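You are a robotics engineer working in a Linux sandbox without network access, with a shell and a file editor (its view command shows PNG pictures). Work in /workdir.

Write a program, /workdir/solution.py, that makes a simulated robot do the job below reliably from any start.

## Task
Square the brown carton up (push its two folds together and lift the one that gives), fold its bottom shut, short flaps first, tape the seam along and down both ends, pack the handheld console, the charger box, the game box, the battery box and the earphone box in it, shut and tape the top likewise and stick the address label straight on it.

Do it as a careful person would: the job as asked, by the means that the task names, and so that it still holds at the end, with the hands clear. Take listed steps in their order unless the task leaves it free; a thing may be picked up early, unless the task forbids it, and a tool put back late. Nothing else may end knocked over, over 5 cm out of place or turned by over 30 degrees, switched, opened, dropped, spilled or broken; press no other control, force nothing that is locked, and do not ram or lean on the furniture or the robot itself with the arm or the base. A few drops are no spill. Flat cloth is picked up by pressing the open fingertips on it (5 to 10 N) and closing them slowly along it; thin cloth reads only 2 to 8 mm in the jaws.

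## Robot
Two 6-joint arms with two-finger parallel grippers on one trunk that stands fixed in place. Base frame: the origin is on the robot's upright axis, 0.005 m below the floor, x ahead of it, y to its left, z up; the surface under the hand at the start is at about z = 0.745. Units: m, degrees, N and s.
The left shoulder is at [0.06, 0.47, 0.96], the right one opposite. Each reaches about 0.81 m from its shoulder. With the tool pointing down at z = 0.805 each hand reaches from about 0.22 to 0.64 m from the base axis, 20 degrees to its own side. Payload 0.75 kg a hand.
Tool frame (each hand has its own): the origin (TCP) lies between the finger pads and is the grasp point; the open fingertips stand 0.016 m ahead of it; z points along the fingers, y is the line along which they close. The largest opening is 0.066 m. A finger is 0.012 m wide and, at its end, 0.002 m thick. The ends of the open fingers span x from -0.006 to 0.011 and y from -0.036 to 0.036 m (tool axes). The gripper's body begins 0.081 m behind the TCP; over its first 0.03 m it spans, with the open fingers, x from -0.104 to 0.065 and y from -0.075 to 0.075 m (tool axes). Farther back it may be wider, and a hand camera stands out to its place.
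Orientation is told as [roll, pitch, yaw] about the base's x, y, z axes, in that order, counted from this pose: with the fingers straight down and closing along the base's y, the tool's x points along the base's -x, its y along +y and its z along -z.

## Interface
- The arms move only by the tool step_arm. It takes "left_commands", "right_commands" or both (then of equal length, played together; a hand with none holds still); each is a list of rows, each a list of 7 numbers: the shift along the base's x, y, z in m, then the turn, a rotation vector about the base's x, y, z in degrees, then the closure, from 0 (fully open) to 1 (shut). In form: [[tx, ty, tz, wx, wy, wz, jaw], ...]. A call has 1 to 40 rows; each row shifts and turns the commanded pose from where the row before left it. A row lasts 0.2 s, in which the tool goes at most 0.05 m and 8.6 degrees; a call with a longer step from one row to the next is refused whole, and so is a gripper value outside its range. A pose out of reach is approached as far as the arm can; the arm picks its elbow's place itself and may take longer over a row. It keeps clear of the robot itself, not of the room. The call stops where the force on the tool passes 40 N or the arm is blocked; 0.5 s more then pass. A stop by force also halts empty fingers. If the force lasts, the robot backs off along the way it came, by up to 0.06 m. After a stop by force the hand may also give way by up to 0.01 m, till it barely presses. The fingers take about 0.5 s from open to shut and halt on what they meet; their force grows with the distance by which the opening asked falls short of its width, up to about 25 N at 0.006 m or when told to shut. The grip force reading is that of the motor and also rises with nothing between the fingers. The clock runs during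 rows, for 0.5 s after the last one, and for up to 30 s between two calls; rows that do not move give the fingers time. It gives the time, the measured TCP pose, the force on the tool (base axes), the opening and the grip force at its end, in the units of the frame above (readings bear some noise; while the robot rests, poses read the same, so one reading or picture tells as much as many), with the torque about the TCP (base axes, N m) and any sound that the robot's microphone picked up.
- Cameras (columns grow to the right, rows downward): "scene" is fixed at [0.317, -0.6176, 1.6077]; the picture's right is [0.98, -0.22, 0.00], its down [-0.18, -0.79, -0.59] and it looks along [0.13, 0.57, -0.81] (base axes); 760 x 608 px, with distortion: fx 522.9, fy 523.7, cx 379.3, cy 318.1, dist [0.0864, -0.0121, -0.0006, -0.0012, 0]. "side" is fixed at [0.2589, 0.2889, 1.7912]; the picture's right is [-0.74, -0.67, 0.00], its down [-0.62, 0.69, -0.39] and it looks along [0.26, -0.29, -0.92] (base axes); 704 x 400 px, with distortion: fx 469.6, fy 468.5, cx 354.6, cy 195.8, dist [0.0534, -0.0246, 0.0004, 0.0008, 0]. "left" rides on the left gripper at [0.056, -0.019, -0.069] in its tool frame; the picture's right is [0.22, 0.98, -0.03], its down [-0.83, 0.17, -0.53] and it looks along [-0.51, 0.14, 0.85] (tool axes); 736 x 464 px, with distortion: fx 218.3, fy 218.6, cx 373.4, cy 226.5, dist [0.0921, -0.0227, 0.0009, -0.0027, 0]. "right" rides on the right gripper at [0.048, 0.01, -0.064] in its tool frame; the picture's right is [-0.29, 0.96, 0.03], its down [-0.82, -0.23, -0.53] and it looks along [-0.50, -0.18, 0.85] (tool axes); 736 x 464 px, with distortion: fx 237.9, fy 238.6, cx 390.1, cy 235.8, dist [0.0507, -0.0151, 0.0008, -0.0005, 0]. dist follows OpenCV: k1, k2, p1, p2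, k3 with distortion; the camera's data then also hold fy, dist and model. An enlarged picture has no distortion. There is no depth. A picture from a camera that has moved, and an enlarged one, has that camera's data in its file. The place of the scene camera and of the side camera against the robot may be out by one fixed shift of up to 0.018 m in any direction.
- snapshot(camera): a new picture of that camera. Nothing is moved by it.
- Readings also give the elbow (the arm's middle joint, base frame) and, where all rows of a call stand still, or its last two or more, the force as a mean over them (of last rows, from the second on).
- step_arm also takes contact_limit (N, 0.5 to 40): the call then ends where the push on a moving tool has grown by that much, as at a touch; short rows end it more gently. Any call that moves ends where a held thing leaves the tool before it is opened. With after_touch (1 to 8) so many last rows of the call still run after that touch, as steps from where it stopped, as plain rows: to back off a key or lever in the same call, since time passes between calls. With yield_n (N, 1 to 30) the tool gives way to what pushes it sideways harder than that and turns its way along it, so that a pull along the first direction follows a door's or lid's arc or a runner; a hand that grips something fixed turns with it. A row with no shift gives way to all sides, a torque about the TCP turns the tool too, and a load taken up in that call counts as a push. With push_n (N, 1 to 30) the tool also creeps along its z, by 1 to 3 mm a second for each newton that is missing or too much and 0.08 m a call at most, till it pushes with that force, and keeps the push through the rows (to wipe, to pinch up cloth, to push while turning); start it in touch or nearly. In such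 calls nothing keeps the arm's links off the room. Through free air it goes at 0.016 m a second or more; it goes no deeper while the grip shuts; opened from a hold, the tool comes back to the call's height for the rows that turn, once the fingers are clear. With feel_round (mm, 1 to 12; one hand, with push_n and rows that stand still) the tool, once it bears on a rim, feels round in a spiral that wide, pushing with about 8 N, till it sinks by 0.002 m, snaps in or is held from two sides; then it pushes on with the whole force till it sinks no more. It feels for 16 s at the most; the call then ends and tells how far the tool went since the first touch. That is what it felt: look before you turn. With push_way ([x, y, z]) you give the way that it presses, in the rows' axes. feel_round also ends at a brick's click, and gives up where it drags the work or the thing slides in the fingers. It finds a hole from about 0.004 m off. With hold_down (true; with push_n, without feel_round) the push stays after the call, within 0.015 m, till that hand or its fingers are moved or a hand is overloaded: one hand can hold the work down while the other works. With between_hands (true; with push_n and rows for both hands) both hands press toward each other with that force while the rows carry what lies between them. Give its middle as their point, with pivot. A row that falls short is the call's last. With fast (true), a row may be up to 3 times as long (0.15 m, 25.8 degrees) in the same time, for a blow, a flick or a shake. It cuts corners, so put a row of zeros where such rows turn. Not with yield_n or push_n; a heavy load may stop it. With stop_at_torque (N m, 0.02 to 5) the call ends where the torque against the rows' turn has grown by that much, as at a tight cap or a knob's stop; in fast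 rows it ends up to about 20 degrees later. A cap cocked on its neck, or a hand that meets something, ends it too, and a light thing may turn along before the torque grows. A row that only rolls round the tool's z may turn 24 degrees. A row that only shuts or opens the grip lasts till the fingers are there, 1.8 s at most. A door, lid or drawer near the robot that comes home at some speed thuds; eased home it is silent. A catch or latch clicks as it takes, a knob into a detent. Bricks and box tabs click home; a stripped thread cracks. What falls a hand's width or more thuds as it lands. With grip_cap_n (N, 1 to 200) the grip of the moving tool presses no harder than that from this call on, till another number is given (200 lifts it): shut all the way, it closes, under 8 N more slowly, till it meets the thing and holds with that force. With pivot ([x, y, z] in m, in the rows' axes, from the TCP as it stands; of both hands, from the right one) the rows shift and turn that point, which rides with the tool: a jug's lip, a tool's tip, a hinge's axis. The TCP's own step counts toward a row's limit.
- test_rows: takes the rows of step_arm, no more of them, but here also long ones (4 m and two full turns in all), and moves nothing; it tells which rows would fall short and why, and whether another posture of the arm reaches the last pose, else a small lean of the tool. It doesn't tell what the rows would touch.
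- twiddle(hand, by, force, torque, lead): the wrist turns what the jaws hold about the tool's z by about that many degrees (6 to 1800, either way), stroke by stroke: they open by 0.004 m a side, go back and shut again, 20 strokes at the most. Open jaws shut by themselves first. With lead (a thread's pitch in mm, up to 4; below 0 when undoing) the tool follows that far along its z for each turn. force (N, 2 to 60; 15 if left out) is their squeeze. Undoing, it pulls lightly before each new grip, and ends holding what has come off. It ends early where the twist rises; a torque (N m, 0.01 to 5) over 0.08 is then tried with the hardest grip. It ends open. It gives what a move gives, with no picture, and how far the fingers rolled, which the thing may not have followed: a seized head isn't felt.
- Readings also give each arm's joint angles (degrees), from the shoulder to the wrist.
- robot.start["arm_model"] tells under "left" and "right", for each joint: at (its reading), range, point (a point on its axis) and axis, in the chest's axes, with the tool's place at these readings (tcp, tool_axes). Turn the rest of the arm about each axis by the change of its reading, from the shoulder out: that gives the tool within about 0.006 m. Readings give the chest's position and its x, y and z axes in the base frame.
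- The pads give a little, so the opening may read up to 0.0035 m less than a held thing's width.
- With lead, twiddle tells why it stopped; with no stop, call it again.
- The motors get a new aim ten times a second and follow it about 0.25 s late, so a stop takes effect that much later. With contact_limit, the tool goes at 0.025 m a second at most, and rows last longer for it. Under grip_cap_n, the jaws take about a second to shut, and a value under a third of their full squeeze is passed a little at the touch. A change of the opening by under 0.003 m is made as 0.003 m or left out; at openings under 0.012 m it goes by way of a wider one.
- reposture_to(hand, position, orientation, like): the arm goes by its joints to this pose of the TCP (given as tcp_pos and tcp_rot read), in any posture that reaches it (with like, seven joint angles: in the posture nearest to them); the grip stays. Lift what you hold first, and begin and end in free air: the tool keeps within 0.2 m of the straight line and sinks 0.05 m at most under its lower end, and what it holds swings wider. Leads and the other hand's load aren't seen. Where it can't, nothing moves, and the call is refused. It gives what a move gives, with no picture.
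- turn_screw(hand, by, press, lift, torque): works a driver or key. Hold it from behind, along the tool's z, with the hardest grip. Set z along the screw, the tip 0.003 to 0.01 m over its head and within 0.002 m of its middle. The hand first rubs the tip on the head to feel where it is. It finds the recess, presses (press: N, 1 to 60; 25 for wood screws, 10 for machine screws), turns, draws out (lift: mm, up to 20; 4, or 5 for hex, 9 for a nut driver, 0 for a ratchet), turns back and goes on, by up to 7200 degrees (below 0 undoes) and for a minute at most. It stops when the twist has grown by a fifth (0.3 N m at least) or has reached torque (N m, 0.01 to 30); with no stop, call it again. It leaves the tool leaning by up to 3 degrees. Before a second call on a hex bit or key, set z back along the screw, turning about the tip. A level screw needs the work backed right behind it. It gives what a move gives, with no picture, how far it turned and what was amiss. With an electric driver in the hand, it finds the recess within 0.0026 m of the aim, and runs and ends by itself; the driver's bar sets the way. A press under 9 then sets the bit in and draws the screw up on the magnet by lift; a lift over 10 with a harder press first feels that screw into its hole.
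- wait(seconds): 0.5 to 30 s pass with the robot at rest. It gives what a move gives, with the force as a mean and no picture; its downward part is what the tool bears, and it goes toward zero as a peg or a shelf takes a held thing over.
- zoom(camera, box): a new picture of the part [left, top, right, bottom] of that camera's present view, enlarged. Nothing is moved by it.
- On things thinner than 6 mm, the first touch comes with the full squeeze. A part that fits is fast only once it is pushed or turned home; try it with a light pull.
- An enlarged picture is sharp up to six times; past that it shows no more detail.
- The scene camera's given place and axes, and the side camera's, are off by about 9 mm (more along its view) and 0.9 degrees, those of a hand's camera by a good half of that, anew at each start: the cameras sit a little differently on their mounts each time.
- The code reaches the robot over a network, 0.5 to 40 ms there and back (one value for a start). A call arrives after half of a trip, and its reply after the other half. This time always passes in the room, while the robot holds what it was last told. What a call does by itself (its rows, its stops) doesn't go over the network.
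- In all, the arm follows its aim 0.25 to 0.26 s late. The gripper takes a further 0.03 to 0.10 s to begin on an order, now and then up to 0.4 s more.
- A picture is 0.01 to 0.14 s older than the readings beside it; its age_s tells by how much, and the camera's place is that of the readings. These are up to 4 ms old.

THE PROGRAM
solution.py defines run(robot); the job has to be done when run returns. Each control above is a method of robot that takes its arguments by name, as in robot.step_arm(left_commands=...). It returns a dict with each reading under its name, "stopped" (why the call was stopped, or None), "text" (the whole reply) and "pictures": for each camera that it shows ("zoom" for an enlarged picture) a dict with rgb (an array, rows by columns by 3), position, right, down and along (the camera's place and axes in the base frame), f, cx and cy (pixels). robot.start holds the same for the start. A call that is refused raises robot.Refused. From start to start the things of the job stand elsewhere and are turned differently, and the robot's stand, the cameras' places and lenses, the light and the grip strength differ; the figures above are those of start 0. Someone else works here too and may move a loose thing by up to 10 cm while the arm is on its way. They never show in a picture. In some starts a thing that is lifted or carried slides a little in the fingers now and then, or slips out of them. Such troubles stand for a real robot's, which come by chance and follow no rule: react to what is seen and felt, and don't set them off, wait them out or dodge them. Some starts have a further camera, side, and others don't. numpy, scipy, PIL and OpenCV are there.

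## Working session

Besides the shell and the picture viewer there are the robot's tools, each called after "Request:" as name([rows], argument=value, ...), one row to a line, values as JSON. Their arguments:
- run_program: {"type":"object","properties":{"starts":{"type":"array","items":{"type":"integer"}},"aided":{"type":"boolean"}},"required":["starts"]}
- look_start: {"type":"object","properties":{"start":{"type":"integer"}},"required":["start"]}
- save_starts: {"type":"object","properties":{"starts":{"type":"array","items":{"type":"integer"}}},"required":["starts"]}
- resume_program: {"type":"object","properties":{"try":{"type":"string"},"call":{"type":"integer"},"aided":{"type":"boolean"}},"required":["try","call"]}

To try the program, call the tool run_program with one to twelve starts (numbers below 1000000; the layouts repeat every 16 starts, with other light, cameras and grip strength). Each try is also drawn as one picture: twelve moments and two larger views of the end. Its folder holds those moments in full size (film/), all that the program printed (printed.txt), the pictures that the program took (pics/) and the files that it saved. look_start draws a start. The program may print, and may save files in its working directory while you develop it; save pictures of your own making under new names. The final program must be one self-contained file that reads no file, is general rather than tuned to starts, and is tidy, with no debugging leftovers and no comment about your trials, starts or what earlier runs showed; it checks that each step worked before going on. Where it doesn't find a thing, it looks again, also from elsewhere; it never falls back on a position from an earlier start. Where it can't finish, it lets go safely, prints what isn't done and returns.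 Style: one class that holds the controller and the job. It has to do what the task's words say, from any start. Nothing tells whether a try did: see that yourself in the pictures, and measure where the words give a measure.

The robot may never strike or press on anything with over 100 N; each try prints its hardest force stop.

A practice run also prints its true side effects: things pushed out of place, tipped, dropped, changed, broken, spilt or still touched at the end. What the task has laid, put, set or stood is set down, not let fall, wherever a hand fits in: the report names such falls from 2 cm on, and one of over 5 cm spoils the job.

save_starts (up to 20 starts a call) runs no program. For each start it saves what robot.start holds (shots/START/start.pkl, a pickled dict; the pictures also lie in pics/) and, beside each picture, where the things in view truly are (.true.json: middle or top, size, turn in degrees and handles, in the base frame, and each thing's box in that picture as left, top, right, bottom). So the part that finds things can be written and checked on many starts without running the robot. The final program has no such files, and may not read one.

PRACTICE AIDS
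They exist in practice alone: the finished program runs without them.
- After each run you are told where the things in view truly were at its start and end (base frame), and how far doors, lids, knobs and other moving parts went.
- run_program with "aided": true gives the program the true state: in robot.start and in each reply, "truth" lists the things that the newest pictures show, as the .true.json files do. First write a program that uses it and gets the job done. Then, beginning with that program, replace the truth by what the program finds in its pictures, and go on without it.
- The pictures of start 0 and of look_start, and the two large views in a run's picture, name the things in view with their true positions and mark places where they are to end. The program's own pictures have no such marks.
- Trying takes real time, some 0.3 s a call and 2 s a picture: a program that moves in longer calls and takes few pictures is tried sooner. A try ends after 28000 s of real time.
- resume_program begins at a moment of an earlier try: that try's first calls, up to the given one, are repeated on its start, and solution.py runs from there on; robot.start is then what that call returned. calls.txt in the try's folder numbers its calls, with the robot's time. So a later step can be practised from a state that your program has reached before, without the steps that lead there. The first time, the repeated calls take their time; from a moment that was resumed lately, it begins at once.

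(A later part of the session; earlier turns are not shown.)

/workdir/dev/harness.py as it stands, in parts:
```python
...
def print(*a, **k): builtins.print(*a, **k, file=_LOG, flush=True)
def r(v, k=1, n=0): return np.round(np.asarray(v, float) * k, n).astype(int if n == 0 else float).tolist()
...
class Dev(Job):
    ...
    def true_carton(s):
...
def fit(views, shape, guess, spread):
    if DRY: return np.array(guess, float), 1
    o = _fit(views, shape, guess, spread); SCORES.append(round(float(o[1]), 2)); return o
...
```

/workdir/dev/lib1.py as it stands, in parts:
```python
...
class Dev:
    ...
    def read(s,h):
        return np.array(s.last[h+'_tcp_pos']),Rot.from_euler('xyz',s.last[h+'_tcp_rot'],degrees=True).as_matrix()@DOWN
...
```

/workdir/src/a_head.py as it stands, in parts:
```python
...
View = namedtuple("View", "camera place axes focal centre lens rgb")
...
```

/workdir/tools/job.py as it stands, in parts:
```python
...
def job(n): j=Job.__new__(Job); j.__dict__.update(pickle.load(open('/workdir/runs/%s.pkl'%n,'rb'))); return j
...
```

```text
truly, at the start (base frame, m): brown carton middle [0.49, 0.021, 0.75], turned -118.0 degrees; handheld console middle [0.514, 0.368, 0.766], turned 40.0 degrees; brown carton inside top [0.451, 0.042, 0.827], turned -118.0 degrees; charger box middle [0.584, 0.288, 0.772], turned -168.0 degrees; game box middle [0.631, 0.424, 0.765], turned -134.0 degrees; battery box middle [0.688, 0.3, 0.766], turned 154.0 degrees; earphone box middle [0.731, 0.359, 0.769], turned 10.0 degrees; address label middle [0.354, -0.453, 0.831], turned -106.0 degrees; brown carton back bottom flap middle [0.341, -0.069, 0.759], turned to 0.0 degrees (shut 90.0, open 0.0); brown carton right bottom flap middle [0.327, -0.101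, 0.753], turned to -0.0 degrees (shut 90.0, open 0.0); brown carton back wall middle [0.419, -0.111, 0.759], turned to 178.0 degrees (shut 90.0, open 0.0); brown carton front bottom flap middle [0.412, 0.063, 0.75], turned to 0.0 degrees (shut 90.0, open 0.0); brown carton left bottom flap middle [0.432, 0.092, 0.756], turned to 0.0 degrees (shut 90.0, open 0.0); brown carton back top flap middle [0.497, -0.153, 0.759], turned to 0.0 degrees (shut 90.0, open 0.0); brown carton left wall middle [0.507, 0.052, 0.756], turned to 2.0 degrees (shut 90.0, open 0.0); brown carton front top flap middle [0.568, -0.021, 0.75], turned to 0.0 degrees (shut 90.0, open 0.0)
truly, at the end (base frame, m): brown carton middle [0.348, -0.101, 0.807], turned -27.0 degrees; handheld console middle [0.244, -0.151, 0.76], turned 63.0 degrees; brown carton inside top [0.318, -0.17, 0.76], turned -27.0 degrees; charger box middle [0.299, -0.208, 0.771], turned -117.0 degrees; game box middle [0.384, -0.181, 0.776], turned 59.0 degrees; battery box middle [0.332, -0.141, 0.766], turned -117.0 degrees; earphone box middle [0.325, -0.14, 0.787], turned 64.0 degrees; address label middle [0.354, -0.454, 0.831], turned -106.0 degrees; brown carton right top flap middle [0.372, -0.201, 0.863], turned to 84.7 degrees (shut 90.0, open 0.0); brown carton right wall middle [0.412, -0.22, 0.817], turned to 90.0 degrees (shut 90.0, open 0.0); red tape gun middle [0.441, -0.357, 0.785], turned -17.0 degrees; brown carton left top flap middle [0.24, -0.134, 0.853], turned to 74.7 degrees (shut 90.0, open 0.0); brown carton back top flap middle [0.255, -0.266, 0.869], turned to -62.7 degrees (shut 90.0, open 0.0); brown carton front top flap middle [0.336, -0.102, 0.895], turned to 6.6 degrees (shut 90.0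, open 0.0); brown carton right bottom flap middle [0.383, -0.204, 0.766], turned to 89.7 degrees (shut 90.0, open 0.0); brown carton back wall middle [0.278, -0.238, 0.802], turned to 90.0 degrees (shut 90.0, open 0.0)
truly, parts that move: brown carton back bottom flap turns from 90 (shut) to 0 (open) degrees: 0 at the start, -2.8 to 90.3 on the way, 90 at the end; brown carton right bottom flap turns from 90 (shut) to 0 (open) degrees: -0 at the start, -0 to 140.3 on the way, 89.7 at the end; brown carton back wall turns from 90 (shut) to 0 (open) degrees: 178 at the start, 45 to 178 on the way, 90 at the end; brown carton front bottom flap turns from 90 (shut) to 0 (open) degrees: 0 at the start, -1.5 to 90.3 on the way, 90 at the end; brown carton left bottom flap turns from 90 (shut) to 0 (open) degrees: 0 at the start, 0 to 140.9 on the way, 89.7 at the end; brown carton back top flap turns from 90 (shut) to 0 (open) degrees: 0 at the start, -106.3 to 1.8 on the way, -62.7 at the end; brown carton left wall turns from 90 (shut) to 0 (open) degrees: 2 at the start, 2 to 90 on the way, 90 at the end; brown carton front top flap turns from 90 (shut) to 0 (open) degrees: 0 at the start, -108.2 to 50.3 on the way, 6.6 at the end

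start 5013: the program ran to its end; ended at 834 s after 470 calls; force stops 0; side effects: none; picture: runs/126_start5013/film.png
truly, at the start (base frame, m): brown carton middle [0.47, 0.054, 0.746], turned -92.0 degrees; handheld console middle [0.485, 0.475, 0.762], turned 163.0 degrees; brown carton inside top [0.425, 0.056, 0.823], turned -92.0 degrees; charger box middle [0.451, 0.376, 0.769], turned 103.0 degrees; game box middle [0.564, 0.378, 0.761], turned 110.0 degrees; battery box middle [0.482, 0.258, 0.762], turned -174.0 degrees; earphone box middle [0.586, 0.277, 0.765], turned -155.0 degrees; address label middle [0.418, -0.393, 0.828], turned -88.0 degrees; brown carton back bottom flap middle [0.377, -0.093, 0.755], turned to 0.0 degrees (shut 90.0, open 0.0); brown carton front bottom flap middle [0.381, 0.057, 0.746], turned to 0.0 degrees (shut 90.0, open 0.0); brown carton right bottom flap middle [0.379, -0.128, 0.749], turned to -0.0 degrees (shut 90.0, open 0.0); brown carton back wall middle [0.465, -0.096, 0.755], turned to 178.0 degrees (shut 90.0, open 0.0); brown carton left bottom flap middle [0.386, 0.092, 0.753], turned to 0.0 degrees (shut 90.0, open 0.0); brown carton right wall middle [0.464, -0.131, 0.749], turned to 2.0 degrees (shut 90.0, open 0.0); brown carton left wall middle [0.471, 0.089, 0.753], turned to 2.0 degrees (shut 90.0, open 0.0); brown carton back top flap middle [0.554, -0.098, 0.755], turned to 0.0 degrees (shut 90.0, open 0.0)
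truly, at the end (base frame, m): brown carton middle [0.436, 0.006, 0.797], turned -36.0 degrees; handheld console middle [0.337, -0.016, 0.762], turned -127.0 degrees; brown carton inside top [0.391, -0.056, 0.752], turned -36.0 degrees; charger box middle [0.381, -0.085, 0.764], turned -126.0 degrees; game box middle [0.471, -0.073, 0.76], turned -128.0 degrees; battery box middle [0.415, -0.027, 0.758], turned 53.0 degrees; earphone box middle [0.414, -0.026, 0.78], turned -126.0 degrees; address label middle [0.418, -0.394, 0.828], turned -87.0 degrees; brown carton right top flap middle [0.451, -0.1, 0.844], turned to 90.0 degrees (shut 90.0, open 0.0); brown carton right wall middle [0.482, -0.123, 0.797], turned to 89.3 degrees (shut 90.0, open 0.0); red tape gun middle [0.474, -0.277, 0.781], turned 0.0 degrees; brown carton left top flap middle [0.332, -0.013, 0.844], turned to 90.0 degrees (shut 90.0, open 0.0); brown carton back top flap middle [0.369, -0.088, 0.847], turned to 90.3 degrees (shut 90.0, open 0.0); brown carton left wall middle [0.301, 0.009, 0.797], turned to 89.3 degrees (shut 90.0, open 0.0); brown carton front top flap middle [0.414, -0.025, 0.847], turned to 90.3 degrees (shut 90.0, open 0.0); brown carton back wall middle [0.347, -0.119, 0.797], turned to 90.7 degrees (shut 90.0, open 0.0)
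truly, parts that move: brown carton back bottom flap turns from 90 (shut) to 0 (open) degrees: 0 at the start, -2.5 to 90.3 on the way, 90 at the end; brown carton front bottom flap turns from 90 (shut) to 0 (open) degrees: 0 at the start, -1.5 to 90.3 on the way, 90 at the end; brown carton right bottom flap turns from 90 (shut) to 0 (open) degrees: -0 at the start, -0 to 140.3 on the way, 89.7 at the end; brown carton back wall turns from 90 (shut) to 0 (open) degrees: 178 at the start, 45 to 178 on the way, 90.7 at the end; brown carton left bottom flap turns from 90 (shut) to 0 (open) degrees: 0 at the start, 0 to 142.2 on the way, 89.7 at the end; brown carton right wall turns from 90 (shut) to 0 (open) degrees: 2 at the start, 2 to 135 on the way, 89.3 at the end; brown carton left wall turns from 90 (shut) to 0 (open) degrees: 2 at the start, 2 to 89.6 on the way, 89.3 at the end; brown carton back top flap turns from 90 (shut) to 0 (open) degrees: 0 at the start, -104.8 to 90.3 on the way, 90.3 at the end

start 5014: the program ran to its end; ended at 344 s after 220 calls; force stops 0; side effects: none; picture: runs/126_start5014/film.png
truly, at the start (base frame, m): brown carton middle [0.469, 0.156, 0.74], turned -95.0 degrees; handheld console middle [0.311, 0.454, 0.756], turned 94.0 degrees; brown carton inside top [0.425, 0.16, 0.817], turned -95.0 degrees; charger box middle [0.391, 0.411, 0.763], turned -95.0 degrees; game box middle [0.377, 0.539, 0.755], turned -41.0 degrees; battery box middle [0.486, 0.427, 0.756], turned 58.0 degrees; earphone box middle [0.504, 0.542, 0.759], turned -32.0 degrees; address label middle [0.461, -0.351, 0.821], turned -83.0 degrees; brown carton back bottom flap middle [0.368, 0.015, 0.749], turned to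 0.0 degrees (shut 90.0, open 0.0); brown carton right bottom flap middle [0.368, -0.021, 0.743], turned to -0.0 degrees (shut 90.0, open 0.0); black job board middle [0.413, 0.493, 0.742], turned -84.0 degrees; brown carton back wall middle [0.456, 0.007, 0.749], turned to 178.0 degrees (shut 90.0, open 0.0); brown carton front bottom flap middle [0.381, 0.164, 0.74], turned to 0.0 degrees (shut 90.0, open 0.0); brown carton right wall middle [0.453, -0.028, 0.743], turned to 2.0 degrees (shut 90.0, open 0.0); brown carton left bottom flap middle [0.388, 0.199, 0.746], turned to 0.0 degrees (shut 90.0, open 0.0); brown carton left wall middle [0.472, 0.191, 0.746], turned to 2.0 degrees (shut 90.0, open 0.0)
truly, at the end (base frame, m): brown carton middle [0.305, -0.185, 0.865], turned 9.0 degrees; handheld console middle [0.311, 0.454, 0.756], turned 94.0 degrees; brown carton inside top [0.293, -0.109, 0.909], turned 9.0 degrees; charger box middle [0.391, 0.411, 0.763], turned -95.0 degrees; game box middle [0.377, 0.539, 0.755], turned -41.0 degrees; battery box middle [0.486, 0.427, 0.756], turned 58.0 degrees; earphone box middle [0.504, 0.542, 0.759], turned -32.0 degrees; address label middle [0.461, -0.352, 0.821], turned -83.0 degrees; brown carton front bottom flap middle [0.3, -0.155, 0.938], turned to 52.7 degrees (shut 90.0, open 0.0); brown carton back bottom flap middle [0.289, -0.047, 0.951], turned to 22.9 degrees (shut 90.0, open 0.0); brown carton left bottom flap middle [0.223, -0.122, 0.912], turned to 88.8 degrees (shut 90.0, open 0.0); brown carton right bottom flap middle [0.368, -0.095, 0.913], turned to 88.0 degrees (shut 90.0, open 0.0); brown carton left wall middle [0.186, -0.127, 0.865], turned to 87.5 degrees (shut 90.0, open 0.0);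 brown carton right wall middle [0.406, -0.091, 0.865], turned to 87.5 degrees (shut 90.0, open 0.0); brown carton back wall middle [0.287, -0.033, 0.865], turned to 92.5 degrees (shut 90.0, open 0.0); brown carton front top flap middle [0.305, -0.184, 0.776], turned to 1.1 degrees (shut 90.0, open 0.0)
truly, parts that move: brown carton back bottom flap turns from 90 (shut) to 0 (open) degrees: 0 at the start, -2.6 to 43.1 on the way, 22.9 at the end; brown carton right bottom flap turns from 90 (shut) to 0 (open) degrees: -0 at the start, -0 to 140.8 on the way, 88 at the end; brown carton back wall turns from 90 (shut) to 0 (open) degrees: 178 at the start, 45 to 178 on the way, 92.5 at the end; brown carton front bottom flap turns from 90 (shut) to 0 (open) degrees: 0 at the start, -0.6 to 90.7 on the way, 52.7 at the end; brown carton right wall turns from 90 (shut) to 0 (open) degrees: 2 at the start, 2 to 135 on the way, 87.5 at the end; brown carton left bottom flap turns from 90 (shut) to 0 (open) degrees: 0 at the start, 0 to 140.8 on the way, 88.8 at the end; brown carton left wall turns from 90 (shut) to 0 (open) degrees: 2 at the start, 2 to 89.6 on the way, 87.5 at the end; brown carton left top flap turns from 90 (shut) to 0 (open) degrees: 0 at the start, 0 to 0 on the way, -0 at the end

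start 5016: the program ran to its end; ended at 824 s after 463 calls; force stops 0; side effects: none; picture: runs/126_start5016/film.png
truly, at the start (base frame, m): brown carton middle [0.452, 0.12, 0.748], turned -93.0 degrees; handheld console middle [0.583, 0.411, 0.764], turned -120.0 degrees; brown carton inside top [0.407, 0.122, 0.825], turned -93.0 degrees; charger box middle [0.527, 0.51, 0.771], turned -109.0 degrees; game box middle [0.475, 0.414, 0.763], turned -74.0 degrees; battery box middle [0.435, 0.529, 0.764], turned 3.0 degrees; earphone box middle [0.363, 0.417, 0.767], turned -28.0 degrees; address label middle [0.435, -0.358, 0.83], turned -85.0 degrees; brown carton back bottom flap middle [0.354, -0.025, 0.757], turned to 0.0 degrees (shut 90.0, open 0.0); brown carton right bottom flap middle [0.356, -0.06, 0.751], turned to -0.0 degrees (shut 90.0, open 0.0); brown carton front bottom flap middle [0.363, 0.125, 0.748], turned to 0.0 degrees (shut 90.0, open 0.0); brown carton back wall middle [0.443, -0.03, 0.757], turned to 178.0 degrees (shut 90.0, open 0.0); brown carton left bottom flap middle [0.369, 0.16, 0.755], turned to 0.0 degrees (shut 90.0, open 0.0); brown carton right wall middle [0.441, -0.065, 0.751], turned to 2.0 degrees (shut 90.0, open 0.0); brown carton left wall middle [0.454, 0.155, 0.755], turned to 2.0 degrees (shut 90.0, open 0.0); brown carton back top flap middle [0.531, -0.035, 0.757], turned to 0.0 degrees (shut 90.0, open 0.0)
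truly, at the end (base frame, m): brown carton middle [0.407, 0.029, 0.799], turned -33.0 degrees; handheld console middle [0.306, 0.002, 0.764], turned -125.0 degrees; brown carton inside top [0.365, -0.035, 0.754], turned -33.0 degrees; charger box middle [0.348, -0.075, 0.767], turned 57.0 degrees; game box middle [0.442, -0.048, 0.763], turned 54.0 degrees; battery box middle [0.387, -0.001, 0.76], turned 56.0 degrees; earphone box middle [0.384, -0.003, 0.783], turned 56.0 degrees; address label middle [0.435, -0.359, 0.83], turned -85.0 degrees; brown carton right top flap middle [0.427, -0.076, 0.846], turned to 90.0 degrees (shut 90.0, open 0.0); brown carton right wall middle [0.459, -0.097, 0.799], turned to 89.4 degrees (shut 90.0, open 0.0); red tape gun middle [0.491, -0.235, 0.784], turned 4.0 degrees; brown carton left top flap middle [0.304, 0.005, 0.846], turned to 90.0 degrees (shut 90.0, open 0.0); brown carton back top flap middle [0.345, -0.068, 0.849], turned to 90.3 degrees (shut 90.0, open 0.0); brown carton back wall middle [0.324, -0.1, 0.799], turned to 90.6 degrees (shut 90.0, open 0.0); brown carton left wall middle [0.272, 0.026, 0.799], turned to 89.4 degrees (shut 90.0, open 0.0); brown carton front top flap middle [0.386, -0.003, 0.849], turned to 90.3 degrees (shut 90.0, open 0.0)
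truly, parts that move: brown carton back bottom flap turns from 90 (shut) to 0 (open) degrees: 0 at the start, -2.9 to 90.3 on the way, 90 at the end; brown carton right bottom flap turns from 90 (shut) to 0 (open) degrees: -0 at the start, -0 to 141 on the way, 89.7 at the end; brown carton front bottom flap turns from 90 (shut) to 0 (open) degrees: 0 at the start, -0.1 to 90.3 on the way, 90 at the end; brown carton back wall turns from 90 (shut) to 0 (open) degrees: 178 at the start, 45 to 178 on the way, 90.6 at the end; brown carton left bottom flap turns from 90 (shut) to 0 (open) degrees: 0 at the start, 0 to 141.1 on the way, 89.7 at the end; brown carton right wall turns from 90 (shut) to 0 (open) degrees: 2 at the start, 2 to 135 on the way, 89.4 at the end; brown carton left wall turns from 90 (shut) to 0 (open) degrees: 2 at the start, 2 to 89.6 on the way, 89.4 at the end; brown carton back top flap turns from 90 (shut) to 0 (open) degrees: 0 at the start, -103.2 to 90.3 on the way, 90.3 at the end

start 5021: the program ran to its end; ended at 1360 s after 838 calls; force stops 0; side effects: none; picture: runs/126_start5021/film.png
truly, at the start (base frame, m): brown carton middle [0.473, 0.128, 0.744], turned -93.0 degrees; handheld console middle [0.734, 0.376, 0.761], turned 48.0 degrees; brown carton inside top [0.428, 0.131, 0.821], turned -93.0 degrees; charger box middle [0.692, 0.458, 0.768], turned -12.0 degrees; game box middle [0.622, 0.372, 0.76], turned -76.0 degrees; battery box middle [0.576, 0.541, 0.761], turned -99.0 degrees; earphone box middle [0.549, 0.428, 0.764], turned -52.0 degrees; address label middle [0.422, -0.364, 0.826], turned -88.0 degrees; brown carton back bottom flap middle [0.376, -0.017, 0.754], turned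 to 0.0 degrees (shut 90.0, open 0.0); brown carton back wall middle [0.465, -0.021, 0.754], turned to 178.0 degrees (shut 90.0, open 0.0); brown carton front bottom flap middle [0.384, 0.133, 0.744], turned to 0.0 degrees (shut 90.0, open 0.0); brown carton left bottom flap middle [0.39, 0.168, 0.751], turned to 0.0 degrees (shut 90.0, open 0.0); brown carton back top flap middle [0.554, -0.026, 0.754], turned to 0.0 degrees (shut 90.0, open 0.0); brown carton left wall middle [0.474, 0.163, 0.751], turned to 2.0 degrees (shut 90.0, open 0.0); red tape gun middle [0.477, -0.244, 0.78], turned 2.0 degrees; brown carton front top flap middle [0.561, 0.124, 0.744], turned to 0.0 degrees (shut 90.0, open 0.0)
truly, at the end (base frame, m): brown carton middle [0.372, 0.001, 0.795], turned -25.0 degrees; handheld console middle [0.272, -0.046, 0.76], turned 64.0 degrees; brown carton inside top [0.34, -0.068, 0.75], turned -25.0 degrees; charger box middle [0.333, -0.101, 0.763], turned 65.0 degrees; game box middle [0.414, -0.071, 0.759], turned 64.0 degrees; battery box middle [0.357, -0.035, 0.756], turned 64.0 degrees; earphone box middle [0.354, -0.036, 0.78], turned -25.0 degrees; address label middle [0.422, -0.365, 0.826], turned -88.0 degrees; brown carton right top flap middle [0.407, -0.101, 0.847], turned to 82.0 degrees (shut 90.0, open 0.0); brown carton right wall middle [0.441, -0.116, 0.795], turned to 89.1 degrees (shut 90.0, open 0.0); red tape gun middle [0.479, -0.246, 0.78], turned 1.0 degrees; brown carton left top flap middle [0.273, -0.036, 0.852], turned to 74.1 degrees (shut 90.0, open 0.0); brown carton back top flap middle [0.294, -0.169, 0.864], turned to -61.6 degrees (shut 90.0, open 0.0); brown carton left wall middle [0.239, -0.021, 0.795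], turned to 89.1 degrees (shut 90.0, open 0.0); brown carton front top flap middle [0.384, 0.026, 0.872], turned to -46.5 degrees (shut 90.0, open 0.0); cream job board middle [0.485, -0.305, 0.747], turned -88.0 degrees
truly, parts that move: brown carton back bottom flap turns from 90 (shut) to 0 (open) degrees: 0 at the start, -2.6 to 90.3 on the way, 90 at the end; brown carton back wall turns from 90 (shut) to 0 (open) degrees: 178 at the start, 45 to 178 on the way, 90.9 at the end; brown carton front bottom flap turns from 90 (shut) to 0 (open) degrees: 0 at the start, 0 to 90.3 on the way, 90 at the end; brown carton left bottom flap turns from 90 (shut) to 0 (open) degrees: 0 at the start, 0 to 141.4 on the way, 89.7 at the end; brown carton back top flap turns from 90 (shut) to 0 (open) degrees: 0 at the start, -104.5 to 1.3 on the way, -61.6 at the end; brown carton left wall turns from 90 (shut) to 0 (open) degrees: 2 at the start, 2 to 90.6 on the way, 89.1 at the end; brown carton front top flap turns from 90 (shut) to 0 (open) degrees: 0 at the start, -105.7 to 2 on the way, -46.5 at the end; brown carton left top flap turns from 90 (shut) to 0 (open) degrees: 0 at the start, 0 to 124.3 on the way, 74.1 at the end

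start 5022: the program ran to its end; ended at 1138 s after 641 calls; force stops 0; side effects: none; picture: runs/126_start5022/film.png
truly, at the start (base frame, m): brown carton middle [0.462, 0.116, 0.737], turned -96.0 degrees; handheld console middle [0.514, 0.419, 0.753], turned -110.0 degrees; brown carton inside top [0.418, 0.121, 0.814], turned -96.0 degrees; charger box middle [0.588, 0.404, 0.762], turned 67.0 degrees; game box middle [0.607, 0.512, 0.753], turned 5.0 degrees; battery box middle [0.705, 0.376, 0.754], turned 57.0 degrees; earphone box middle [0.705, 0.504, 0.758], turned 64.0 degrees; address label middle [0.341, -0.365, 0.819], turned -101.0 degrees; brown carton back bottom flap middle [0.358, -0.023, 0.746], turned to 0.0 degrees (shut 90.0, open 0.0); brown carton left bottom flap middle [0.382, 0.16, 0.744], turned to 0.0 degrees (shut 90.0, open 0.0); brown carton right bottom flap middle [0.358, -0.059, 0.74], turned to -0.0 degrees (shut 90.0, open 0.0); brown carton left wall middle [0.466, 0.151, 0.744], turned to 2.0 degrees (shut 90.0, open 0.0); brown carton back wall middle [0.446, -0.033, 0.746], turned to 178.0 degrees (shut 90.0, open 0.0); brown carton front bottom flap middle [0.374, 0.126, 0.737], turned to 0.0 degrees (shut 90.0, open 0.0); brown carton right wall middle [0.442, -0.068, 0.74], turned to 2.0 degrees (shut 90.0, open 0.0); black job board middle [0.619, 0.452, 0.739], turned -95.0 degrees
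truly, at the end (base frame, m): brown carton middle [0.435, 0.042, 0.788], turned -27.0 degrees; handheld console middle [0.335, -0.005, 0.753], turned -118.0 degrees; brown carton inside top [0.4, -0.027, 0.743], turned -27.0 degrees; charger box middle [0.39, -0.067, 0.757], turned 63.0 degrees; game box middle [0.48, -0.032, 0.752], turned 63.0 degrees; battery box middle [0.413, 0.002, 0.75], turned 65.0 degrees; earphone box middle [0.414, 0.0, 0.775], turned -114.0 degrees; address label middle [0.34, -0.367, 0.819], turned -100.0 degrees; brown carton back top flap middle [0.352, -0.124, 0.86], turned to -55.7 degrees (shut 90.0, open 0.0); brown carton back wall middle [0.367, -0.096, 0.788], turned to 90.6 degrees (shut 90.0, open 0.0); brown carton right top flap middle [0.466, -0.061, 0.837], turned to 86.3 degrees (shut 90.0, open 0.0); brown carton left top flap middle [0.335, 0.006, 0.836], turned to 87.7 degrees (shut 90.0, open 0.0); brown carton front top flap middle [0.422, 0.017, 0.864], turned to 47.5 degrees (shut 90.0, open 0.0); red tape gun middle [0.443, -0.266, 0.772], turned -10.0 degrees; label feeder middle [0.365, -0.371, 0.781], turned -100.0 degrees; brown carton left wall middle [0.301, 0.023, 0.788], turned to 89.4 degrees (shut 90.0, open 0.0)
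truly, parts that move: brown carton back bottom flap turns from 90 (shut) to 0 (open) degrees: 0 at the start, -2.7 to 90.3 on the way, 90 at the end; brown carton left bottom flap turns from 90 (shut) to 0 (open) degrees: 0 at the start, 0 to 141 on the way, 89.7 at the end; brown carton right bottom flap turns from 90 (shut) to 0 (open) degrees: -0 at the start, -0 to 140.4 on the way, 89.7 at the end; brown carton left wall turns from 90 (shut) to 0 (open) degrees: 2 at the start, 2 to 90.8 on the way, 89.4 at the end; brown carton back wall turns from 90 (shut) to 0 (open) degrees: 178 at the start, 45 to 178 on the way, 90.6 at the end; brown carton front bottom flap turns from 90 (shut) to 0 (open) degrees: 0 at the start, 0 to 90.3 on the way, 90 at the end; brown carton right wall turns from 90 (shut) to 0 (open) degrees: 2 at the start, 2 to 135 on the way, 89.4 at the end; brown carton left top flap turns from 90 (shut) to 0 (open) degrees: 0 at the start, 0 to 158 on the way, 87.7 at the end
```

```bash
cd /workdir && cp tmp/solution_120.py solution.py; for s in 5008 5010 5014; do echo "#### $s"; awk '/== short1/,/== tape1/' runs/126_start$s/log.txt | grep -E "carton|MISHAP|==" | head -9 | cut -c1-200; done; for s in 320012 320011 5009 5011 5012 5013 5016 5021 5022; do echo "#### $s $(grep limit runs/126_start$s/log.txt | head -1)";  awk '/== slide3/,/== tape2/' runs/126_start$s/log.txt | grep -E "  carton|MISHAP|Error" | head -4 | cut -c1-220; done
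```

```text
#### 5008
== short1 call 115 t 165 cpu 31
  carton [426, 61, -89, -1, 85, 83, -1, 3] err [-2, 1, 0, 1, 0, -1, 0, 3] [0.31] #13
== slide1 call 127 t 201 cpu 31
  carton [400, -54, -41, 2, 81, 84, -1, 3] err [-1, 0, 0, 1, -4, 0, 0, 3] [0.29] #14
== long1 call 135 t 219 cpu 32
  carton [350, -123, -37, 1, 80, 86, 1, 12] err [-3, 0, -1, 1, -6, -1, 0, -37] [0.25] #15
  carton [302, -158, -12, -1, 81, 90, 90, 90] err [-2, 0, -1, 1, -7, 5, 79, 41] [0.21] #16
== tape1 call 159 t 284 cpu 33
#### 5010
== short1 call 122 t 172 cpu 30
  carton [428, 57, -89, -1, 84, 83, -2, 2] err [1, 4, 1, -1, -1, -2, -1, 2] [0.33] #14
== slide1 call 134 t 208 cpu 31
  carton [399, -54, -40, 0, 79, 82, -1, 5] err [2, 4, 1, -1, -6, -3, 0, 5] [0.27] #15
== long1 call 142 t 226 cpu 31
  carton [361, -93, -36, -2, 76, 83, 1, 72] err [1, 5, 1, 0, -9, -2, 0, 64] [0.25] #16
  carton [325, -129, -23, 0, 71, 85, -1, 58] err [1, 4, 0, 2, -17, -2, -2, 17] [0.28] #17
  carton [309, -135, -9, -1, 80, 85, 12, -64] err [2, 3, 0, 1, -9, -3, -2, -113] [0.24] #18
  carton [306, -147, -9, -2, 89, 86, 42, 50] err [3, 3, 0, 1, 0, -3, -11, -3] [0.32] #19
#### 5014
== short1 call 122 t 180 cpu 32
  carton [430, 55, -90, -1, 81, 84, -1, 1] err [3, 0, -1, 1, -4, -1, 0, 1] [0.26] #14
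== slide1 call 134 t 216 cpu 33
  carton [365, -26, -34, -2, 80, 83, 7, -3] err [4, 4, 0, 1, -5, -1, 8, -3] [0.31] #15
== long1 call 142 t 235 cpu 33
  carton [332, -56, -23, -1, 90, 83, 19, 46] err [4, 5, 0, 0, 2, -3, 18, -3] [0.24] #16
  carton [301, -98, 2, 1, 80, 87, 73, -9] err [3, 0, -2, 3, -8, 1, 72, -57] [0.15] #17
  carton [298, -105, 9, -3, 88, 81, 29, 50] err [2, 4, 0, -1, -1, -7, 6, -3] [0.22] #18
== tape1 call 175 t 322 cpu 36
#### 320012 limit (0, 10)
  carton [360, -1, -33, 1, 70, 86, -62, -60] err [1, 3, 0, 0, 1, 1, 1, 2] [0.35] #72
  carton [359, -2, -32, 1, 68, 89, 46, 48] err [0, 3, 0, 1, -19, 1, 0, 2] [0.41] #73
#### 320011 limit (0, 10)
  carton [376, -41, -36, 0, 70, 88, -65, -61] err [2, -2, 0, 0, 2, 3, 0, 1] [0.38] #73
  carton [339, -69, -24, 1, 71, 86, 90, -61] err [2, -1, -1, 1, 4, 3, 140, 1] [0.34] #74
  carton [303, -105, -2, 0, 71, 90, -50, 90] err [2, -3, 0, 0, 3, 5, -1, 152] [0.33] #75
  MISHAP 456 the arms were stopped: stopped in row 22 (left hand): the force on the tool passed its limit at 40 N (the readings are from after the stop); the commanded pose is now the measured one
#### 5009 limit (0, 9)
  carton [399, -55, -40, 1, 63, 89, -61, -61] err [-3, 0, 0, 0, 1, 5, 3, 0] [0.33] #82
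  carton [398, -56, -40, 1, 67, 88, 45, 43] err [-4, 0, -1, 1, -20, 2, 0, 1] [0.31] #83
#### 5011 limit (0, 10)
  carton [400, -56, -40, 1, 69, 86, -62, -58] err [7, 1, 0, 0, 1, 1, 1, 3] [0.35] #79
  carton [358, -86, -28, 1, 59, 85, 90, -57] err [7, 1, 0, 0, -9, 1, 136, 5] [0.28] #80
  carton [355, -85, -26, 1, 69, 88, 46, 56] err [6, 2, 0, 1, -17, 1, 1, 8] [0.32] #81
#### 5012 limit (0, 11)
  carton [399, -54, -39, 1, 75, 88, -62, -60] err [4, 1, 1, -1, 0, 3, 2, 3] [0.35] #76
  carton [358, -99, -36, 1, 71, 90, -47, -61] err [5, 2, 0, 0, -3, 5, 3, 2] [0.36] #77
  carton [324, -142, -27, 2, 75, 90, -47, 90] err [5, 0, 0, 0, 0, 5, 1, 153] [0.29] #78
  carton [313, -165, -26, -1, 77, 83, 26, 68] err [6, 3, 1, -1, 3, -2, 20, 130] [0.16] #79
#### 5013 limit (0, 11)
  carton [401, -56, -39, 1, 77, 87, -60, -60] err [-1, 0, -1, 0, 2, 2, 2, 2] [0.35] #67
  carton [393, -63, -38, 1, 80, 90, 46, 48] err [-1, -1, 0, 0, -7, 3, 0, 1] [0.33] #68
#### 5016 limit (0, 10)
  carton [372, -34, -36, 2, 68, 88, -62, -59] err [1, -1, -1, 1, 1, 3, 2, 1] [0.28] #66
  carton [367, -40, -35, 2, 58, 90, 46, 48] err [0, -1, -1, 1, -29, 3, 1, 1] [0.31] #67
#### 5021 limit (0, 11)
  carton [376, -36, -38, 1, 75, 87, -61, -60] err [-6, -1, -1, 0, 1, 2, 1, 2] [0.34] #78
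  carton [335, -70, -25, 1, 76, 88, 90, 90] err [-5, -1, 0, 0, 2, 6, 136, 152] [0.28] #79
#### 5022 limit (0, 9)
  carton [391, -48, -39, 1, 90, 87, -64, -59] err [2, 0, 0, 1, 27, 2, -1, 2] [0.34] #84
  MISHAP 471 the arms were stopped: stopped in row 23 (left hand): the arm was blocked (hand on something outside); the commanded pose is now the measured one
  carton [415, -16, -34, 1, 85, 86, -16, -90] err [2, -1, -1, 1, 21, 2, 0, -77] [0.27] #85
  carton [389, -61, -34, 2, 75, 90, 5, 90] err [3, 1, -1, 1, 9, 6, 0, 146] [0.28] #86
```

```bash
cd /workdir && for s in 320012 320011 5009 5011 5012 5013 5016 5021 5022; do echo "#### $s";  awk '/== pack/,/== short2/' runs/126_start$s/log.txt | python3 -c "
import sys,re
L=sys.stdin.read().split('\n'); o=[]
for i,l in enumerate(L):
    if l.startswith('  clasp'):
        I=[k for k in L[i:i+5] if k.startswith('  item ')]
        o.append(l[12:15]+' '+' '.join(re.findall(r'\[([\d.]+)\]$',k)[0] for k in I)+' '+(re.findall(r'\] (\[.*?\])',I[0]) or [''])[0].replace(' ','') if I else 'none')
    if 'overhang' in l: o[-1]+=' oh'+l.split()[-1]
    if 'MISHAP' in l: o.append('M'+l[12:50])
print(' | '.join(o)[:900])"; done
```

```text
#### 320012
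han 0.49 0.49 [-3,2,1,-4] oh-0.9 | cha 0.41 0.41 [6,-9,1,-5] oh-3.5 | gam 0.48 0.48 [-2,3,1,-3] oh-1.6 | bat 0.48 0.47 [-3,4,2,-4] oh-1.9 | ear 0.55 0.54 [-4,2,1,-2] oh0.3
#### 320011
gam 0.47 0.46 [5,0,-1,-2] oh-0.1 | han 0.47 0.47 [3,3,0,-1] oh-0.8 | cha 0.52 0.53 [7,0,1,-2] oh-1.2 | bat 0.39 0.39 [4,14,0,-5] oh-3.3 | ear 0.46 0.45 [6,2,0,-1] oh-2.0
#### 5009
han 0.51 0.52 [-4,-1,1,0] oh-0.5 | none | M the arms were stopped: stopped in row | cha 0.55 0.54 [-3,-1,1,0] oh0.4 | gam 0.56 0.56 [-3,-3,0,0] oh2.4 | bat 0.46 0.46 [-5,10,0,-1] oh-4.0 | ear 0.58 0.57 [-1,-2,0,0] oh-1.0
#### 5011
han 0.54 0.54 [8,3,1,-4] oh1.3 | gam 0.56 0.56 [20,14,0,-9] oh-2.4 | cha 0.54 0.54 [9,3,0,-4] oh-0.2 | bat 0.5 0.48 [9,3,2,-6] oh1.2 | ear 0.56 0.55 [8,2,1,-7] oh-3.1
#### 5012
han 0.53 0.53 [3,1,1,-4] oh-1.9 | cha 0.62 0.61 [4,1,1,-7] oh-1.5 | gam 0.57 0.5 [3,-1,1,-6] oh-0.5 | bat 0.51 0.51 [5,2,3,-5] oh0.6 | ear 0.57 0.56 [4,1,1,-4] oh-0.1
#### 5013
han 0.53 0.54 [3,-1,0,-1] oh-2.3 | cha 0.55 0.55 [3,0,-1,-3] oh-1.4 | gam 0.54 0.54 [2,-1,0,-3] oh-0.1 | bat 0.56 0.58 [1,0,0,-5] oh-0.4 | ear 0.58 0.58 [3,-1,0,-8] oh-3.0
#### 5016
han 0.47 0.48 [1,-1,1,-1] oh-1.8 | cha 0.51 0.49 [12,-17,-1,2] oh-11.4 | gam 0.53 0.53 [2,-2,-1,-2] oh-1.2 | bat 0.54 0.53 [4,-2,-1,-2] oh-1.4 | ear 0.51 0.5 [2,-1,-1,-1] oh-2.1
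#### 5021
gam 0.53 0.55 [11,4,0,-3] oh0.6 | han 0.48 0.48 [-4,2,0,-6] oh-1.4 | cha 0.57 0.57 [-5,-1,0,-3] oh-0.9 | bat 0.46 0.45 [8,-3,0,-7] oh-3.3 | ear 0.55 0.55 [-4,1,0,-4] oh-2.1
#### 5022
han 0.48 0.48 [3,1,1,-1] oh-1.5 | none | M the arms were stopped: stopped in row | cha 0.54 0.54 [3,1,0,-3] oh0.2 | gam 0.57 0.57 [3,-1,0,1] oh1.3 | bat 0.57 0.48 [4,0,0,-1] oh-2.7 | ear 0.55 0.56 [2,-3,2,-2] oh-0.8
```

```bash
cd /workdir; sed -n '/def tape(self)/,/def return_gun/p' src/d_job.py; grep -n "see_carton" src/*.py | cut -c1-170; cat > tmp/q10.py <<'E'
import os; os.chdir('/workdir/tmp')
exec(open('/workdir/tools/job.py').read()); import builtins; _p=print
exec(open('/workdir/dev/harness.py').read()); print=_p; fit=_fit
import glob,re
from multiprocessing import Pool
def load(f):
    d=pickle.load(open(f,'rb'))
    if d['state'].get('subject')!='the carton' or len(d['views'])<3: return
    j=Dev.__new__(Dev); j.__dict__.update(d['state']); j.T=d['truth']; t=j.true_carton()
    if t is None: return
    j.carton=t.copy(); t=j.true_carton(); j.carton=d['state']['carton']
    return j,[View(*v)._replace(rgb=cv2.imdecode(v[-1],1)) for v in d['views']],t
def cases():
    F=[f for st in ('long1','long2','short2') for f in sorted(glob.glob('/workdir/runs/126*/look_*_%s.pkl'%st))]+sorted(glob.glob('/workdir/runs/119*/look_*_short1.pkl'))+sorted(glob.glob('/workdir/runs/119*/look_*_long2.pkl'))
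    return F
E
cat > tmp/q11.py <<'E'
exec(open('/workdir/tmp/q10.py').read())
def one(f):
    x=load(f)
    if not x: return
    j,views,t=x; shape=partial(carton_shape,table=j.table,rim=j.rim); k=slice(6,8) if 'long' in f else slice(4,6)
    g=j.carton.copy(); sp=np.array([.11,.11,25,12,10,10,10,10.]); sp[k]=110 if 'long' in f else 90
    t0=time.time(); a,sa=fit(views,shape,g,sp); t1=time.time()
    T,st=fit(views,shape,t,[.01,.01,3,3,5,5,5,5])
    lo,hi=(-70,62) if 'long' in f else (-6,90)
    g[k]=(lo+hi)/2; sp[k]=(hi-lo)/2; b,sb=fit(views,shape,g,sp)
    return f[14:].replace('start','').replace('/look','')[:-4],r(t[4:]),'true %.2f'%st,'old',r(np.clip(a[4:],-90,90)-t[4:]),'%.2f'%sa,'ranged',r(b[4:]-t[4:]),'%.2f'%sb,'%.1fs'%(t1-t0)
for x in Pool(2).imap(one,cases()):
    if x: print(*x)
E
python3 tmp/q11.py
```

```text
    def tape(self):
        """Fetches the gun from where the hand clears the robot's bench, tapes the seam and lays the gun back."""
        tilt, home = 28 if self.rim == TALL else 35, self.gun_home
        self.bring_to(self.aslant())
        self.bring_gun_to(np.r_[home[:2] + max(0, 0.435 - home[0]) * level(home[2])[0][:2], min(home[2], 3)])
        self.take_gun(tilt)
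        self.move(right=[self.upending(share) for share in np.linspace(0.2, 1, 5)], spin=25)
        self.load["right"] = GUN_WEIGHT
        try:
            self.move(right=self.upending(1, 0.1))
            self.fly(right=self.rolling(0.15, 0.03, -12))
            self.see_gun_in_hand()
            self.roll_tape()
        finally:
            if self.width("right") > 0.015:
                self.return_gun(tilt)

    def return_gun(self, tilt):
src/c_see.py:67:    def see_carton(self, short=10, long=10):
src/c_see.py:91:        self.see_carton(long=50)
src/c_see.py:159:        self.see_carton()
src/d_job.py:201:        self.achieve(partial(self.slide_to, spot), self.see_carton, there, "the carton does not slide into place")
src/d_job.py:567:        self.see_carton(0, 0)
src/d_job.py:580:            yield f"fold the {end}'s short flaps", until(self.fold_short_flaps, partial(self.see_carton, short=90), lambda: all(np.sort(self.carton[4:6])
src/d_job.py:582:            yield f"fold the {end}'s long flaps", until(self.fold_long_flaps, partial(self.see_carton, long=110), lambda: min(self.carton[6:]) > 25, "a l
src/d_job.py:592:        yield "spread the top flaps", until(self.splay_long_flaps, partial(self.see_carton, long=70), lambda: max(self.carton[6:]) < -45, "a long flap st
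126_320011_016_long1 [88, 88, 53, 53] true 0.34 old [1, -1, 0, 1] 0.34 ranged [-11, -12, -85, -46] 0.28 0.8s
126_320012_017_long1 [88, 88, 53, 53] true 0.36 old [2, 1, 1, 0] 0.36 ranged [-7, -2, -56, -67] 0.29 0.7s
126_5008_015_long1 [86, 87, 1, 49] true 0.30 old [-6, -1, 0, -37] 0.25 ranged [-5, 7, -1, -91] 0.24 0.7s
126_5008_016_long1 [88, 85, 11, 49] true 0.27 old [-7, 5, 79, 41] 0.21 ranged [-7, -5, 4, -70] 0.23 0.7s
126_5009_016_long1 [88, 88, 53, 53] true 0.30 old [-6, 1, -2, 0] 0.29 ranged [-12, 8, -78, -36] 0.24 0.6s
126_5010_016_long1 [85, 84, 1, 8] true 0.24 old [-9, -2, 0, 64] 0.25 ranged [1, -2, 4, 4] 0.25 0.6s
126_5010_017_long1 [88, 87, 1, 41] true 0.27 old [-17, -2, -2, 17] 0.28 ranged [-7, -2, -1, -1] 0.27 0.6s
126_5010_018_long1 [89, 88, 13, 49] true 0.29 old [-9, -3, -2, -113] 0.24 ranged [-8, -2, -23, 2] 0.28 0.6s
126_5010_019_long1 [89, 89, 53, 53] true 0.31 old [0, -3, -11, -3] 0.32 ranged [-10, 4, -1, -3] 0.31 0.6s
126_5011_017_long1 [87, 87, 53, 53] true 0.30 old [3, -4, 15, -1] 0.30 ranged [5, 2, -81, -33] 0.27 0.6s
126_5012_016_long1 [88, 88, 53, 53] true 0.30 old [-2, -1, 26, 1] 0.29 ranged [-1, -3, -60, -81] 0.25 0.6s
126_5013_017_long1 [88, 88, 53, 53] true 0.31 old [2, 0, 0, 1] 0.31 ranged [-14, 1, 1, -89] 0.26 0.6s
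126_5014_016_long1 [88, 86, 1, 49] true 0.25 old [2, -3, 18, -3] 0.24 ranged [1, -13, -7, -2] 0.22 0.6s
126_5014_017_long1 [88, 86, 1, 48] true 0.25 old [-8, 1, 72, -57] 0.15 ranged [2, 7, 40, -28] 0.17 0.7s
126_5014_018_long1 [89, 88, 23, 53] true 0.22 old [-1, -7, 6, -3] 0.22 ranged [-6, 8, 29, -95] 0.19 0.6s
126_5016_016_long1 [88, 88, 53, 53] true 0.25 old [0, -1, 1, 0] 0.25 ranged [0, 2, -57, -57] 0.21 0.6s
126_5021_016_long1 [86, 84, 1, 10] true 0.29 old [-2, -1, 89, 4] 0.26 ranged [-1, -3, -2, 34] 0.26 0.7s
126_5021_017_long1 [88, 88, 53, 53] true 0.31 old [-10, -4, 22, -1] 0.29 ranged [-9, -6, -70, -26] 0.28 0.6s
126_5022_016_long1 [87, 87, 53, 53] true 0.35 old [2, 1, -1, -1] 0.36 ranged [-5, -4, -62, -1] 0.31 0.6s
126_320011_074_long2 [68, 83, -50, -62] true 0.37 old [4, 3, 140, 1] 0.34 ranged [3, 3, 90, 1] 0.33 0.5s
126_320011_075_long2 [68, 85, -49, -62] true 0.37 old [3, 5, -1, 152] 0.33 ranged [3, 11, -3, 29] 0.29 0.6s
126_320011_076_long2 [68, 84, -48, -56] true 0.34 old [2, 6, -1, 146] 0.29 ranged [2, 13, -1, 56] 0.29 0.6s
126_320011_077_long2 [68, 84, -48, -56] true 0.34 old [3, 6, -1, 139] 0.30 ranged [4, 3, 40, 2] 0.31 0.6s
126_320012_073_long2 [87, 87, 46, 46] true 0.43 old [-19, 1, 0, 2] 0.41 ranged [-18, 2, 1, -49] 0.35 0.5s
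126_5009_083_long2 [87, 87, 44, 42] true 0.33 old [-20, 2, 0, 1] 0.31 ranged [-26, 11, -50, -35] 0.24 0.5s
126_5011_080_long2 [68, 84, -46, -61] true 0.32 old [-9, 1, 136, 5] 0.28 ranged [2, 2, 97, 4] 0.28 0.6s
126_5011_081_long2 [87, 87, 45, 47] true 0.33 old [-17, 1, 1, 8] 0.32 ranged [-18, 1, -30, 0] 0.26 0.6s
126_5012_077_long2 [75, 84, -49, -63] true 0.38 old [-3, 5, 3, 2] 0.36 ranged [0, 5, 2, 2] 0.38 0.5s
126_5012_078_long2 [75, 85, -48, -63] true 0.35 old [0, 5, 1, 153] 0.29 ranged [0, 4, 2, 45] 0.32 0.6s
126_5012_079_long2 [75, 85, 7, -63] true 0.19 old [3, -2, 20, 130] 0.16 ranged [2, 2, 21, -2] 0.18 0.5s
126_5013_068_long2 [87, 87, 46, 47] true 0.34 old [-7, 3, 0, 1] 0.33 ranged [0, 8, -1, 1] 0.34 0.6s
126_5016_067_long2 [87, 87, 45, 48] true 0.34 old [-29, 3, 1, 1] 0.31 ranged [-10, 2, -72, -115] 0.24 0.5s
126_5021_079_long2 [74, 82, -46, -62] true 0.37 old [2, 6, 136, 152] 0.28 ranged [1, 4, 2, 1] 0.37 0.5s
126_5022_085_long2 [63, 84, -15, -13] true 0.35 old [21, 2, 0, -77] 0.27 ranged [22, 13, 0, 2] 0.32 0.6s
126_5022_086_long2 [66, 84, 5, -56] true 0.35 old [9, 6, 0, 146] 0.28 ranged [9, 2, 1, 18] 0.29 0.5s
126_5022_087_long2 [87, 86, 45, -56] true 0.37 old [-2, 4, 0, 67] 0.32 ranged [-2, 14, -47, 3] 0.31 0.5s
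126_5022_088_long2 [87, 86, 45, -56] true 0.36 old [-3, 2, 0, 104] 0.30 ranged [-3, 13, -47, 68] 0.26 0.5s
126_320011_072_short2 [68, 85, -64, -62] true 0.32 old [2, 1, 0, 2] 0.32 ranged [2, 0, -1, 2] 0.31 0.6s
126_320012_071_short2 [68, 85, -62, -62] true 0.29 old [3, 1, -1, 1] 0.29 ranged [-24, 2, -1, 1] 0.27 0.6s
126_5009_081_short2 [62, 85, -64, -60] true 0.26 old [1, 3, -1, 0] 0.26 ranged [1, 2, 0, 0] 0.26 0.6s
126_5011_078_short2 [68, 84, -64, -61] true 0.29 old [2, 0, -1, 2] 0.29 ranged [1, 1, 1, 2] 0.29 0.6s
126_5012_075_short2 [75, 85, -64, -63] true 0.30 old [1, -1, 0, 2] 0.30 ranged [-31, -1, -2, 3] 0.27 0.6s
126_5013_066_short2 [75, 85, -63, -62] true 0.34 old [2, 0, 1, 0] 0.34 ranged [-26, 0, 1, 2] 0.31 0.6s
126_5016_065_short2 [67, 85, -64, -61] true 0.30 old [1, -1, 0, 2] 0.30 ranged [-1, 0, 4, 1] 0.29 0.5s
126_5021_077_short2 [74, 85, -62, -62] true 0.28 old [2, 0, -1, 3] 0.28 ranged [2, 0, -2, 4] 0.29 0.6s
126_5022_083_short2 [64, 85, -62, -61] true 0.29 old [26, 0, 1, 1] 0.30 ranged [0, 0, 0, 2] 0.30 0.6s
119_6001_014_short1 [85, 85, -1, 0] true 0.25 old [-1, -3, 0, 3] 0.26 ranged [-1, -3, 1, 2] 0.26 0.6s
119_6002_014_short1 [85, 85, 0, 0] true 0.31 old [0, -3, 0, 0] 0.31 ranged [-80, -4, 0, 0] 0.29 0.6s
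119_6010_014_short1 [85, 85, -1, 0] true 0.31 old [-1, -2, -1, 3] 0.31 ranged [-53, -2, -1, 3] 0.29 0.6s
119_6011_014_short1 [85, 85, -1, 0] true 0.32 old [1, -2, -1, 2] 0.32 ranged [-28, -1, -1, 3] 0.31 0.5s
119_6013_013_short1 [85, 85, -1, 0] true 0.33 old [-1, 0, -1, 2] 0.33 ranged [-2, -3, -1, 2] 0.33 0.6s
119_6014_014_short1 [84, 84, -1, 0] true 0.34 old [-1, -1, -1, 2] 0.34 ranged [-54, -1, -1, 3] 0.31 0.6s
119_6001_072_long2 [87, 87, 47, 41] true 0.35 old [1, 3, 2, 0] 0.36 ranged [1, 7, 2, -32] 0.31 0.5s
119_6002_074_long2 [87, 87, 47, 45] true 0.36 old [3, 3, 1, 1] 0.36 ranged [8, 8, -58, 1] 0.30 0.5s
119_6010_074_long2 [87, 87, 47, 45] true 0.33 old [3, -7, 1, 1] 0.32 ranged [1, 13, -55, 1] 0.27 0.5s
119_6011_069_long2 [87, 87, 46, 43] true 0.32 old [-2, 2, 2, 1] 0.31 ranged [0, 8, 1, 1] 0.32 0.5s
119_6013_076_long2 [87, 87, 46, 42] true 0.43 old [3, 3, 0, 1] 0.43 ranged [7, 4, -50, 1] 0.37 0.5s
119_6014_080_long2 [87, 87, 46, 46] true 0.43 old [-4, 3, 1, 1] 0.43 ranged [-2, 3, -46, -37] 0.33 0.5s
```

```bash
cd /workdir && cat > tmp/q11.py <<'E'
exec(open('/workdir/tmp/q10.py').read())
def one(f):
    x=load(f)
    if not x: return
    j,views,t=x; shape=partial(carton_shape,table=j.table,rim=j.rim); ks=(4,5) if 'short' in f else (6,7)
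    sp=np.array([.11,.11,25,12,10,10,14,14.])
    t0=time.time(); best=fit(views,shape,j.carton,sp); sp[:4]/=10
    for k in ks:
        for a in (range(0,90,20) if k<6 else range(-60,60,27)):
            g=best[0].copy(); g[k]=a; best=max(best,fit(views,shape,g,sp),key=lambda x:x[1])
    e=np.clip(best[0][4:],-90,90)-t[4:]
    return f[14:].replace('start','').replace('/look','')[:-4],r(t[4:]),r(best[0][:4]-t[:4],K8[:4]),r(e),'%.2f'%best[1],'%.1fs'%(time.time()-t0),'<<<'*int(np.abs(e[ks[0]-4:ks[1]-3]).max()>8)
R=[x for x in Pool(2).imap(one,cases()) if x]
print(len(R))
for x in R:
    if x[-1] or 'short' in x[0] or max(map(abs,x[3]))>10: print(*x)
E
python3 tmp/q11.py
```

```text
58
126_5010_017_long1 [88, 87, 1, 41] [1, 4, 0, 1] [-10, -2, 13, -3] 0.29 3.5s <<<
126_5010_019_long1 [89, 89, 53, 53] [2, 3, 0, 1] [-9, -4, -16, -2] 0.31 3.6s <<<
126_5014_018_long1 [89, 88, 23, 53] [2, 4, 0, -1] [-2, -5, -74, -3] 0.23 3.5s <<<
126_320012_073_long2 [87, 87, 46, 46] [0, 3, 0, 1] [-18, 3, 0, 2] 0.41 2.9s 
126_5011_081_long2 [87, 87, 45, 47] [6, 2, 0, 0] [-14, 1, 0, 8] 0.31 2.9s <<<
126_5012_079_long2 [75, 85, 7, -63] [7, 3, 0, 0] [1, 1, 20, -2] 0.19 3.0s <<<
126_5016_067_long2 [87, 87, 45, 48] [0, -1, -1, 1] [-19, 3, 1, 1] 0.31 3.2s 
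126_320011_072_short2 [68, 85, -64, -62] [3, -1, -1, 1] [2, 1, -1, 2] 0.32 3.4s 
126_320012_071_short2 [68, 85, -62, -62] [0, 4, 0, 1] [2, 2, -1, 1] 0.29 3.5s 
126_5009_081_short2 [62, 85, -64, -60] [-2, -1, 0, -1] [1, 2, -1, 0] 0.26 3.5s 
126_5011_078_short2 [68, 84, -64, -61] [8, 2, 1, -1] [3, 0, -1, 1] 0.29 3.4s 
126_5012_075_short2 [75, 85, -64, -63] [5, 1, 0, 1] [1, -1, 1, 3] 0.30 3.7s 
126_5013_066_short2 [75, 85, -63, -62] [0, -1, -1, 1] [1, -1, 1, 3] 0.34 3.4s 
126_5016_065_short2 [67, 85, -64, -61] [1, -2, -1, 1] [0, 1, 1, 1] 0.30 3.5s 
126_5021_077_short2 [74, 85, -62, -62] [-7, 0, 0, 0] [2, 0, -2, 4] 0.28 3.4s 
126_5022_083_short2 [64, 85, -62, -61] [4, 0, 0, 0] [26, -1, 1, 1] 0.30 3.4s <<<
119_6001_014_short1 [85, 85, -1, 0] [-4, 1, 0, 1] [0, -2, 1, 2] 0.26 3.7s 
119_6002_014_short1 [85, 85, 0, 0] [2, 5, 0, 1] [0, -3, 1, 2] 0.32 3.7s 
119_6010_014_short1 [85, 85, -1, 0] [1, 1, 1, 0] [0, -3, 0, 2] 0.31 3.7s 
119_6011_014_short1 [85, 85, -1, 0] [3, 1, 0, 0] [0, -1, -1, 1] 0.33 3.7s 
119_6013_013_short1 [85, 85, -1, 0] [-5, -1, 0, 0] [-1, -1, -1, 2] 0.34 3.6s 
119_6014_014_short1 [84, 84, -1, 0] [3, 0, 1, -1] [-1, -3, 0, 3] 0.34 3.6s 
```

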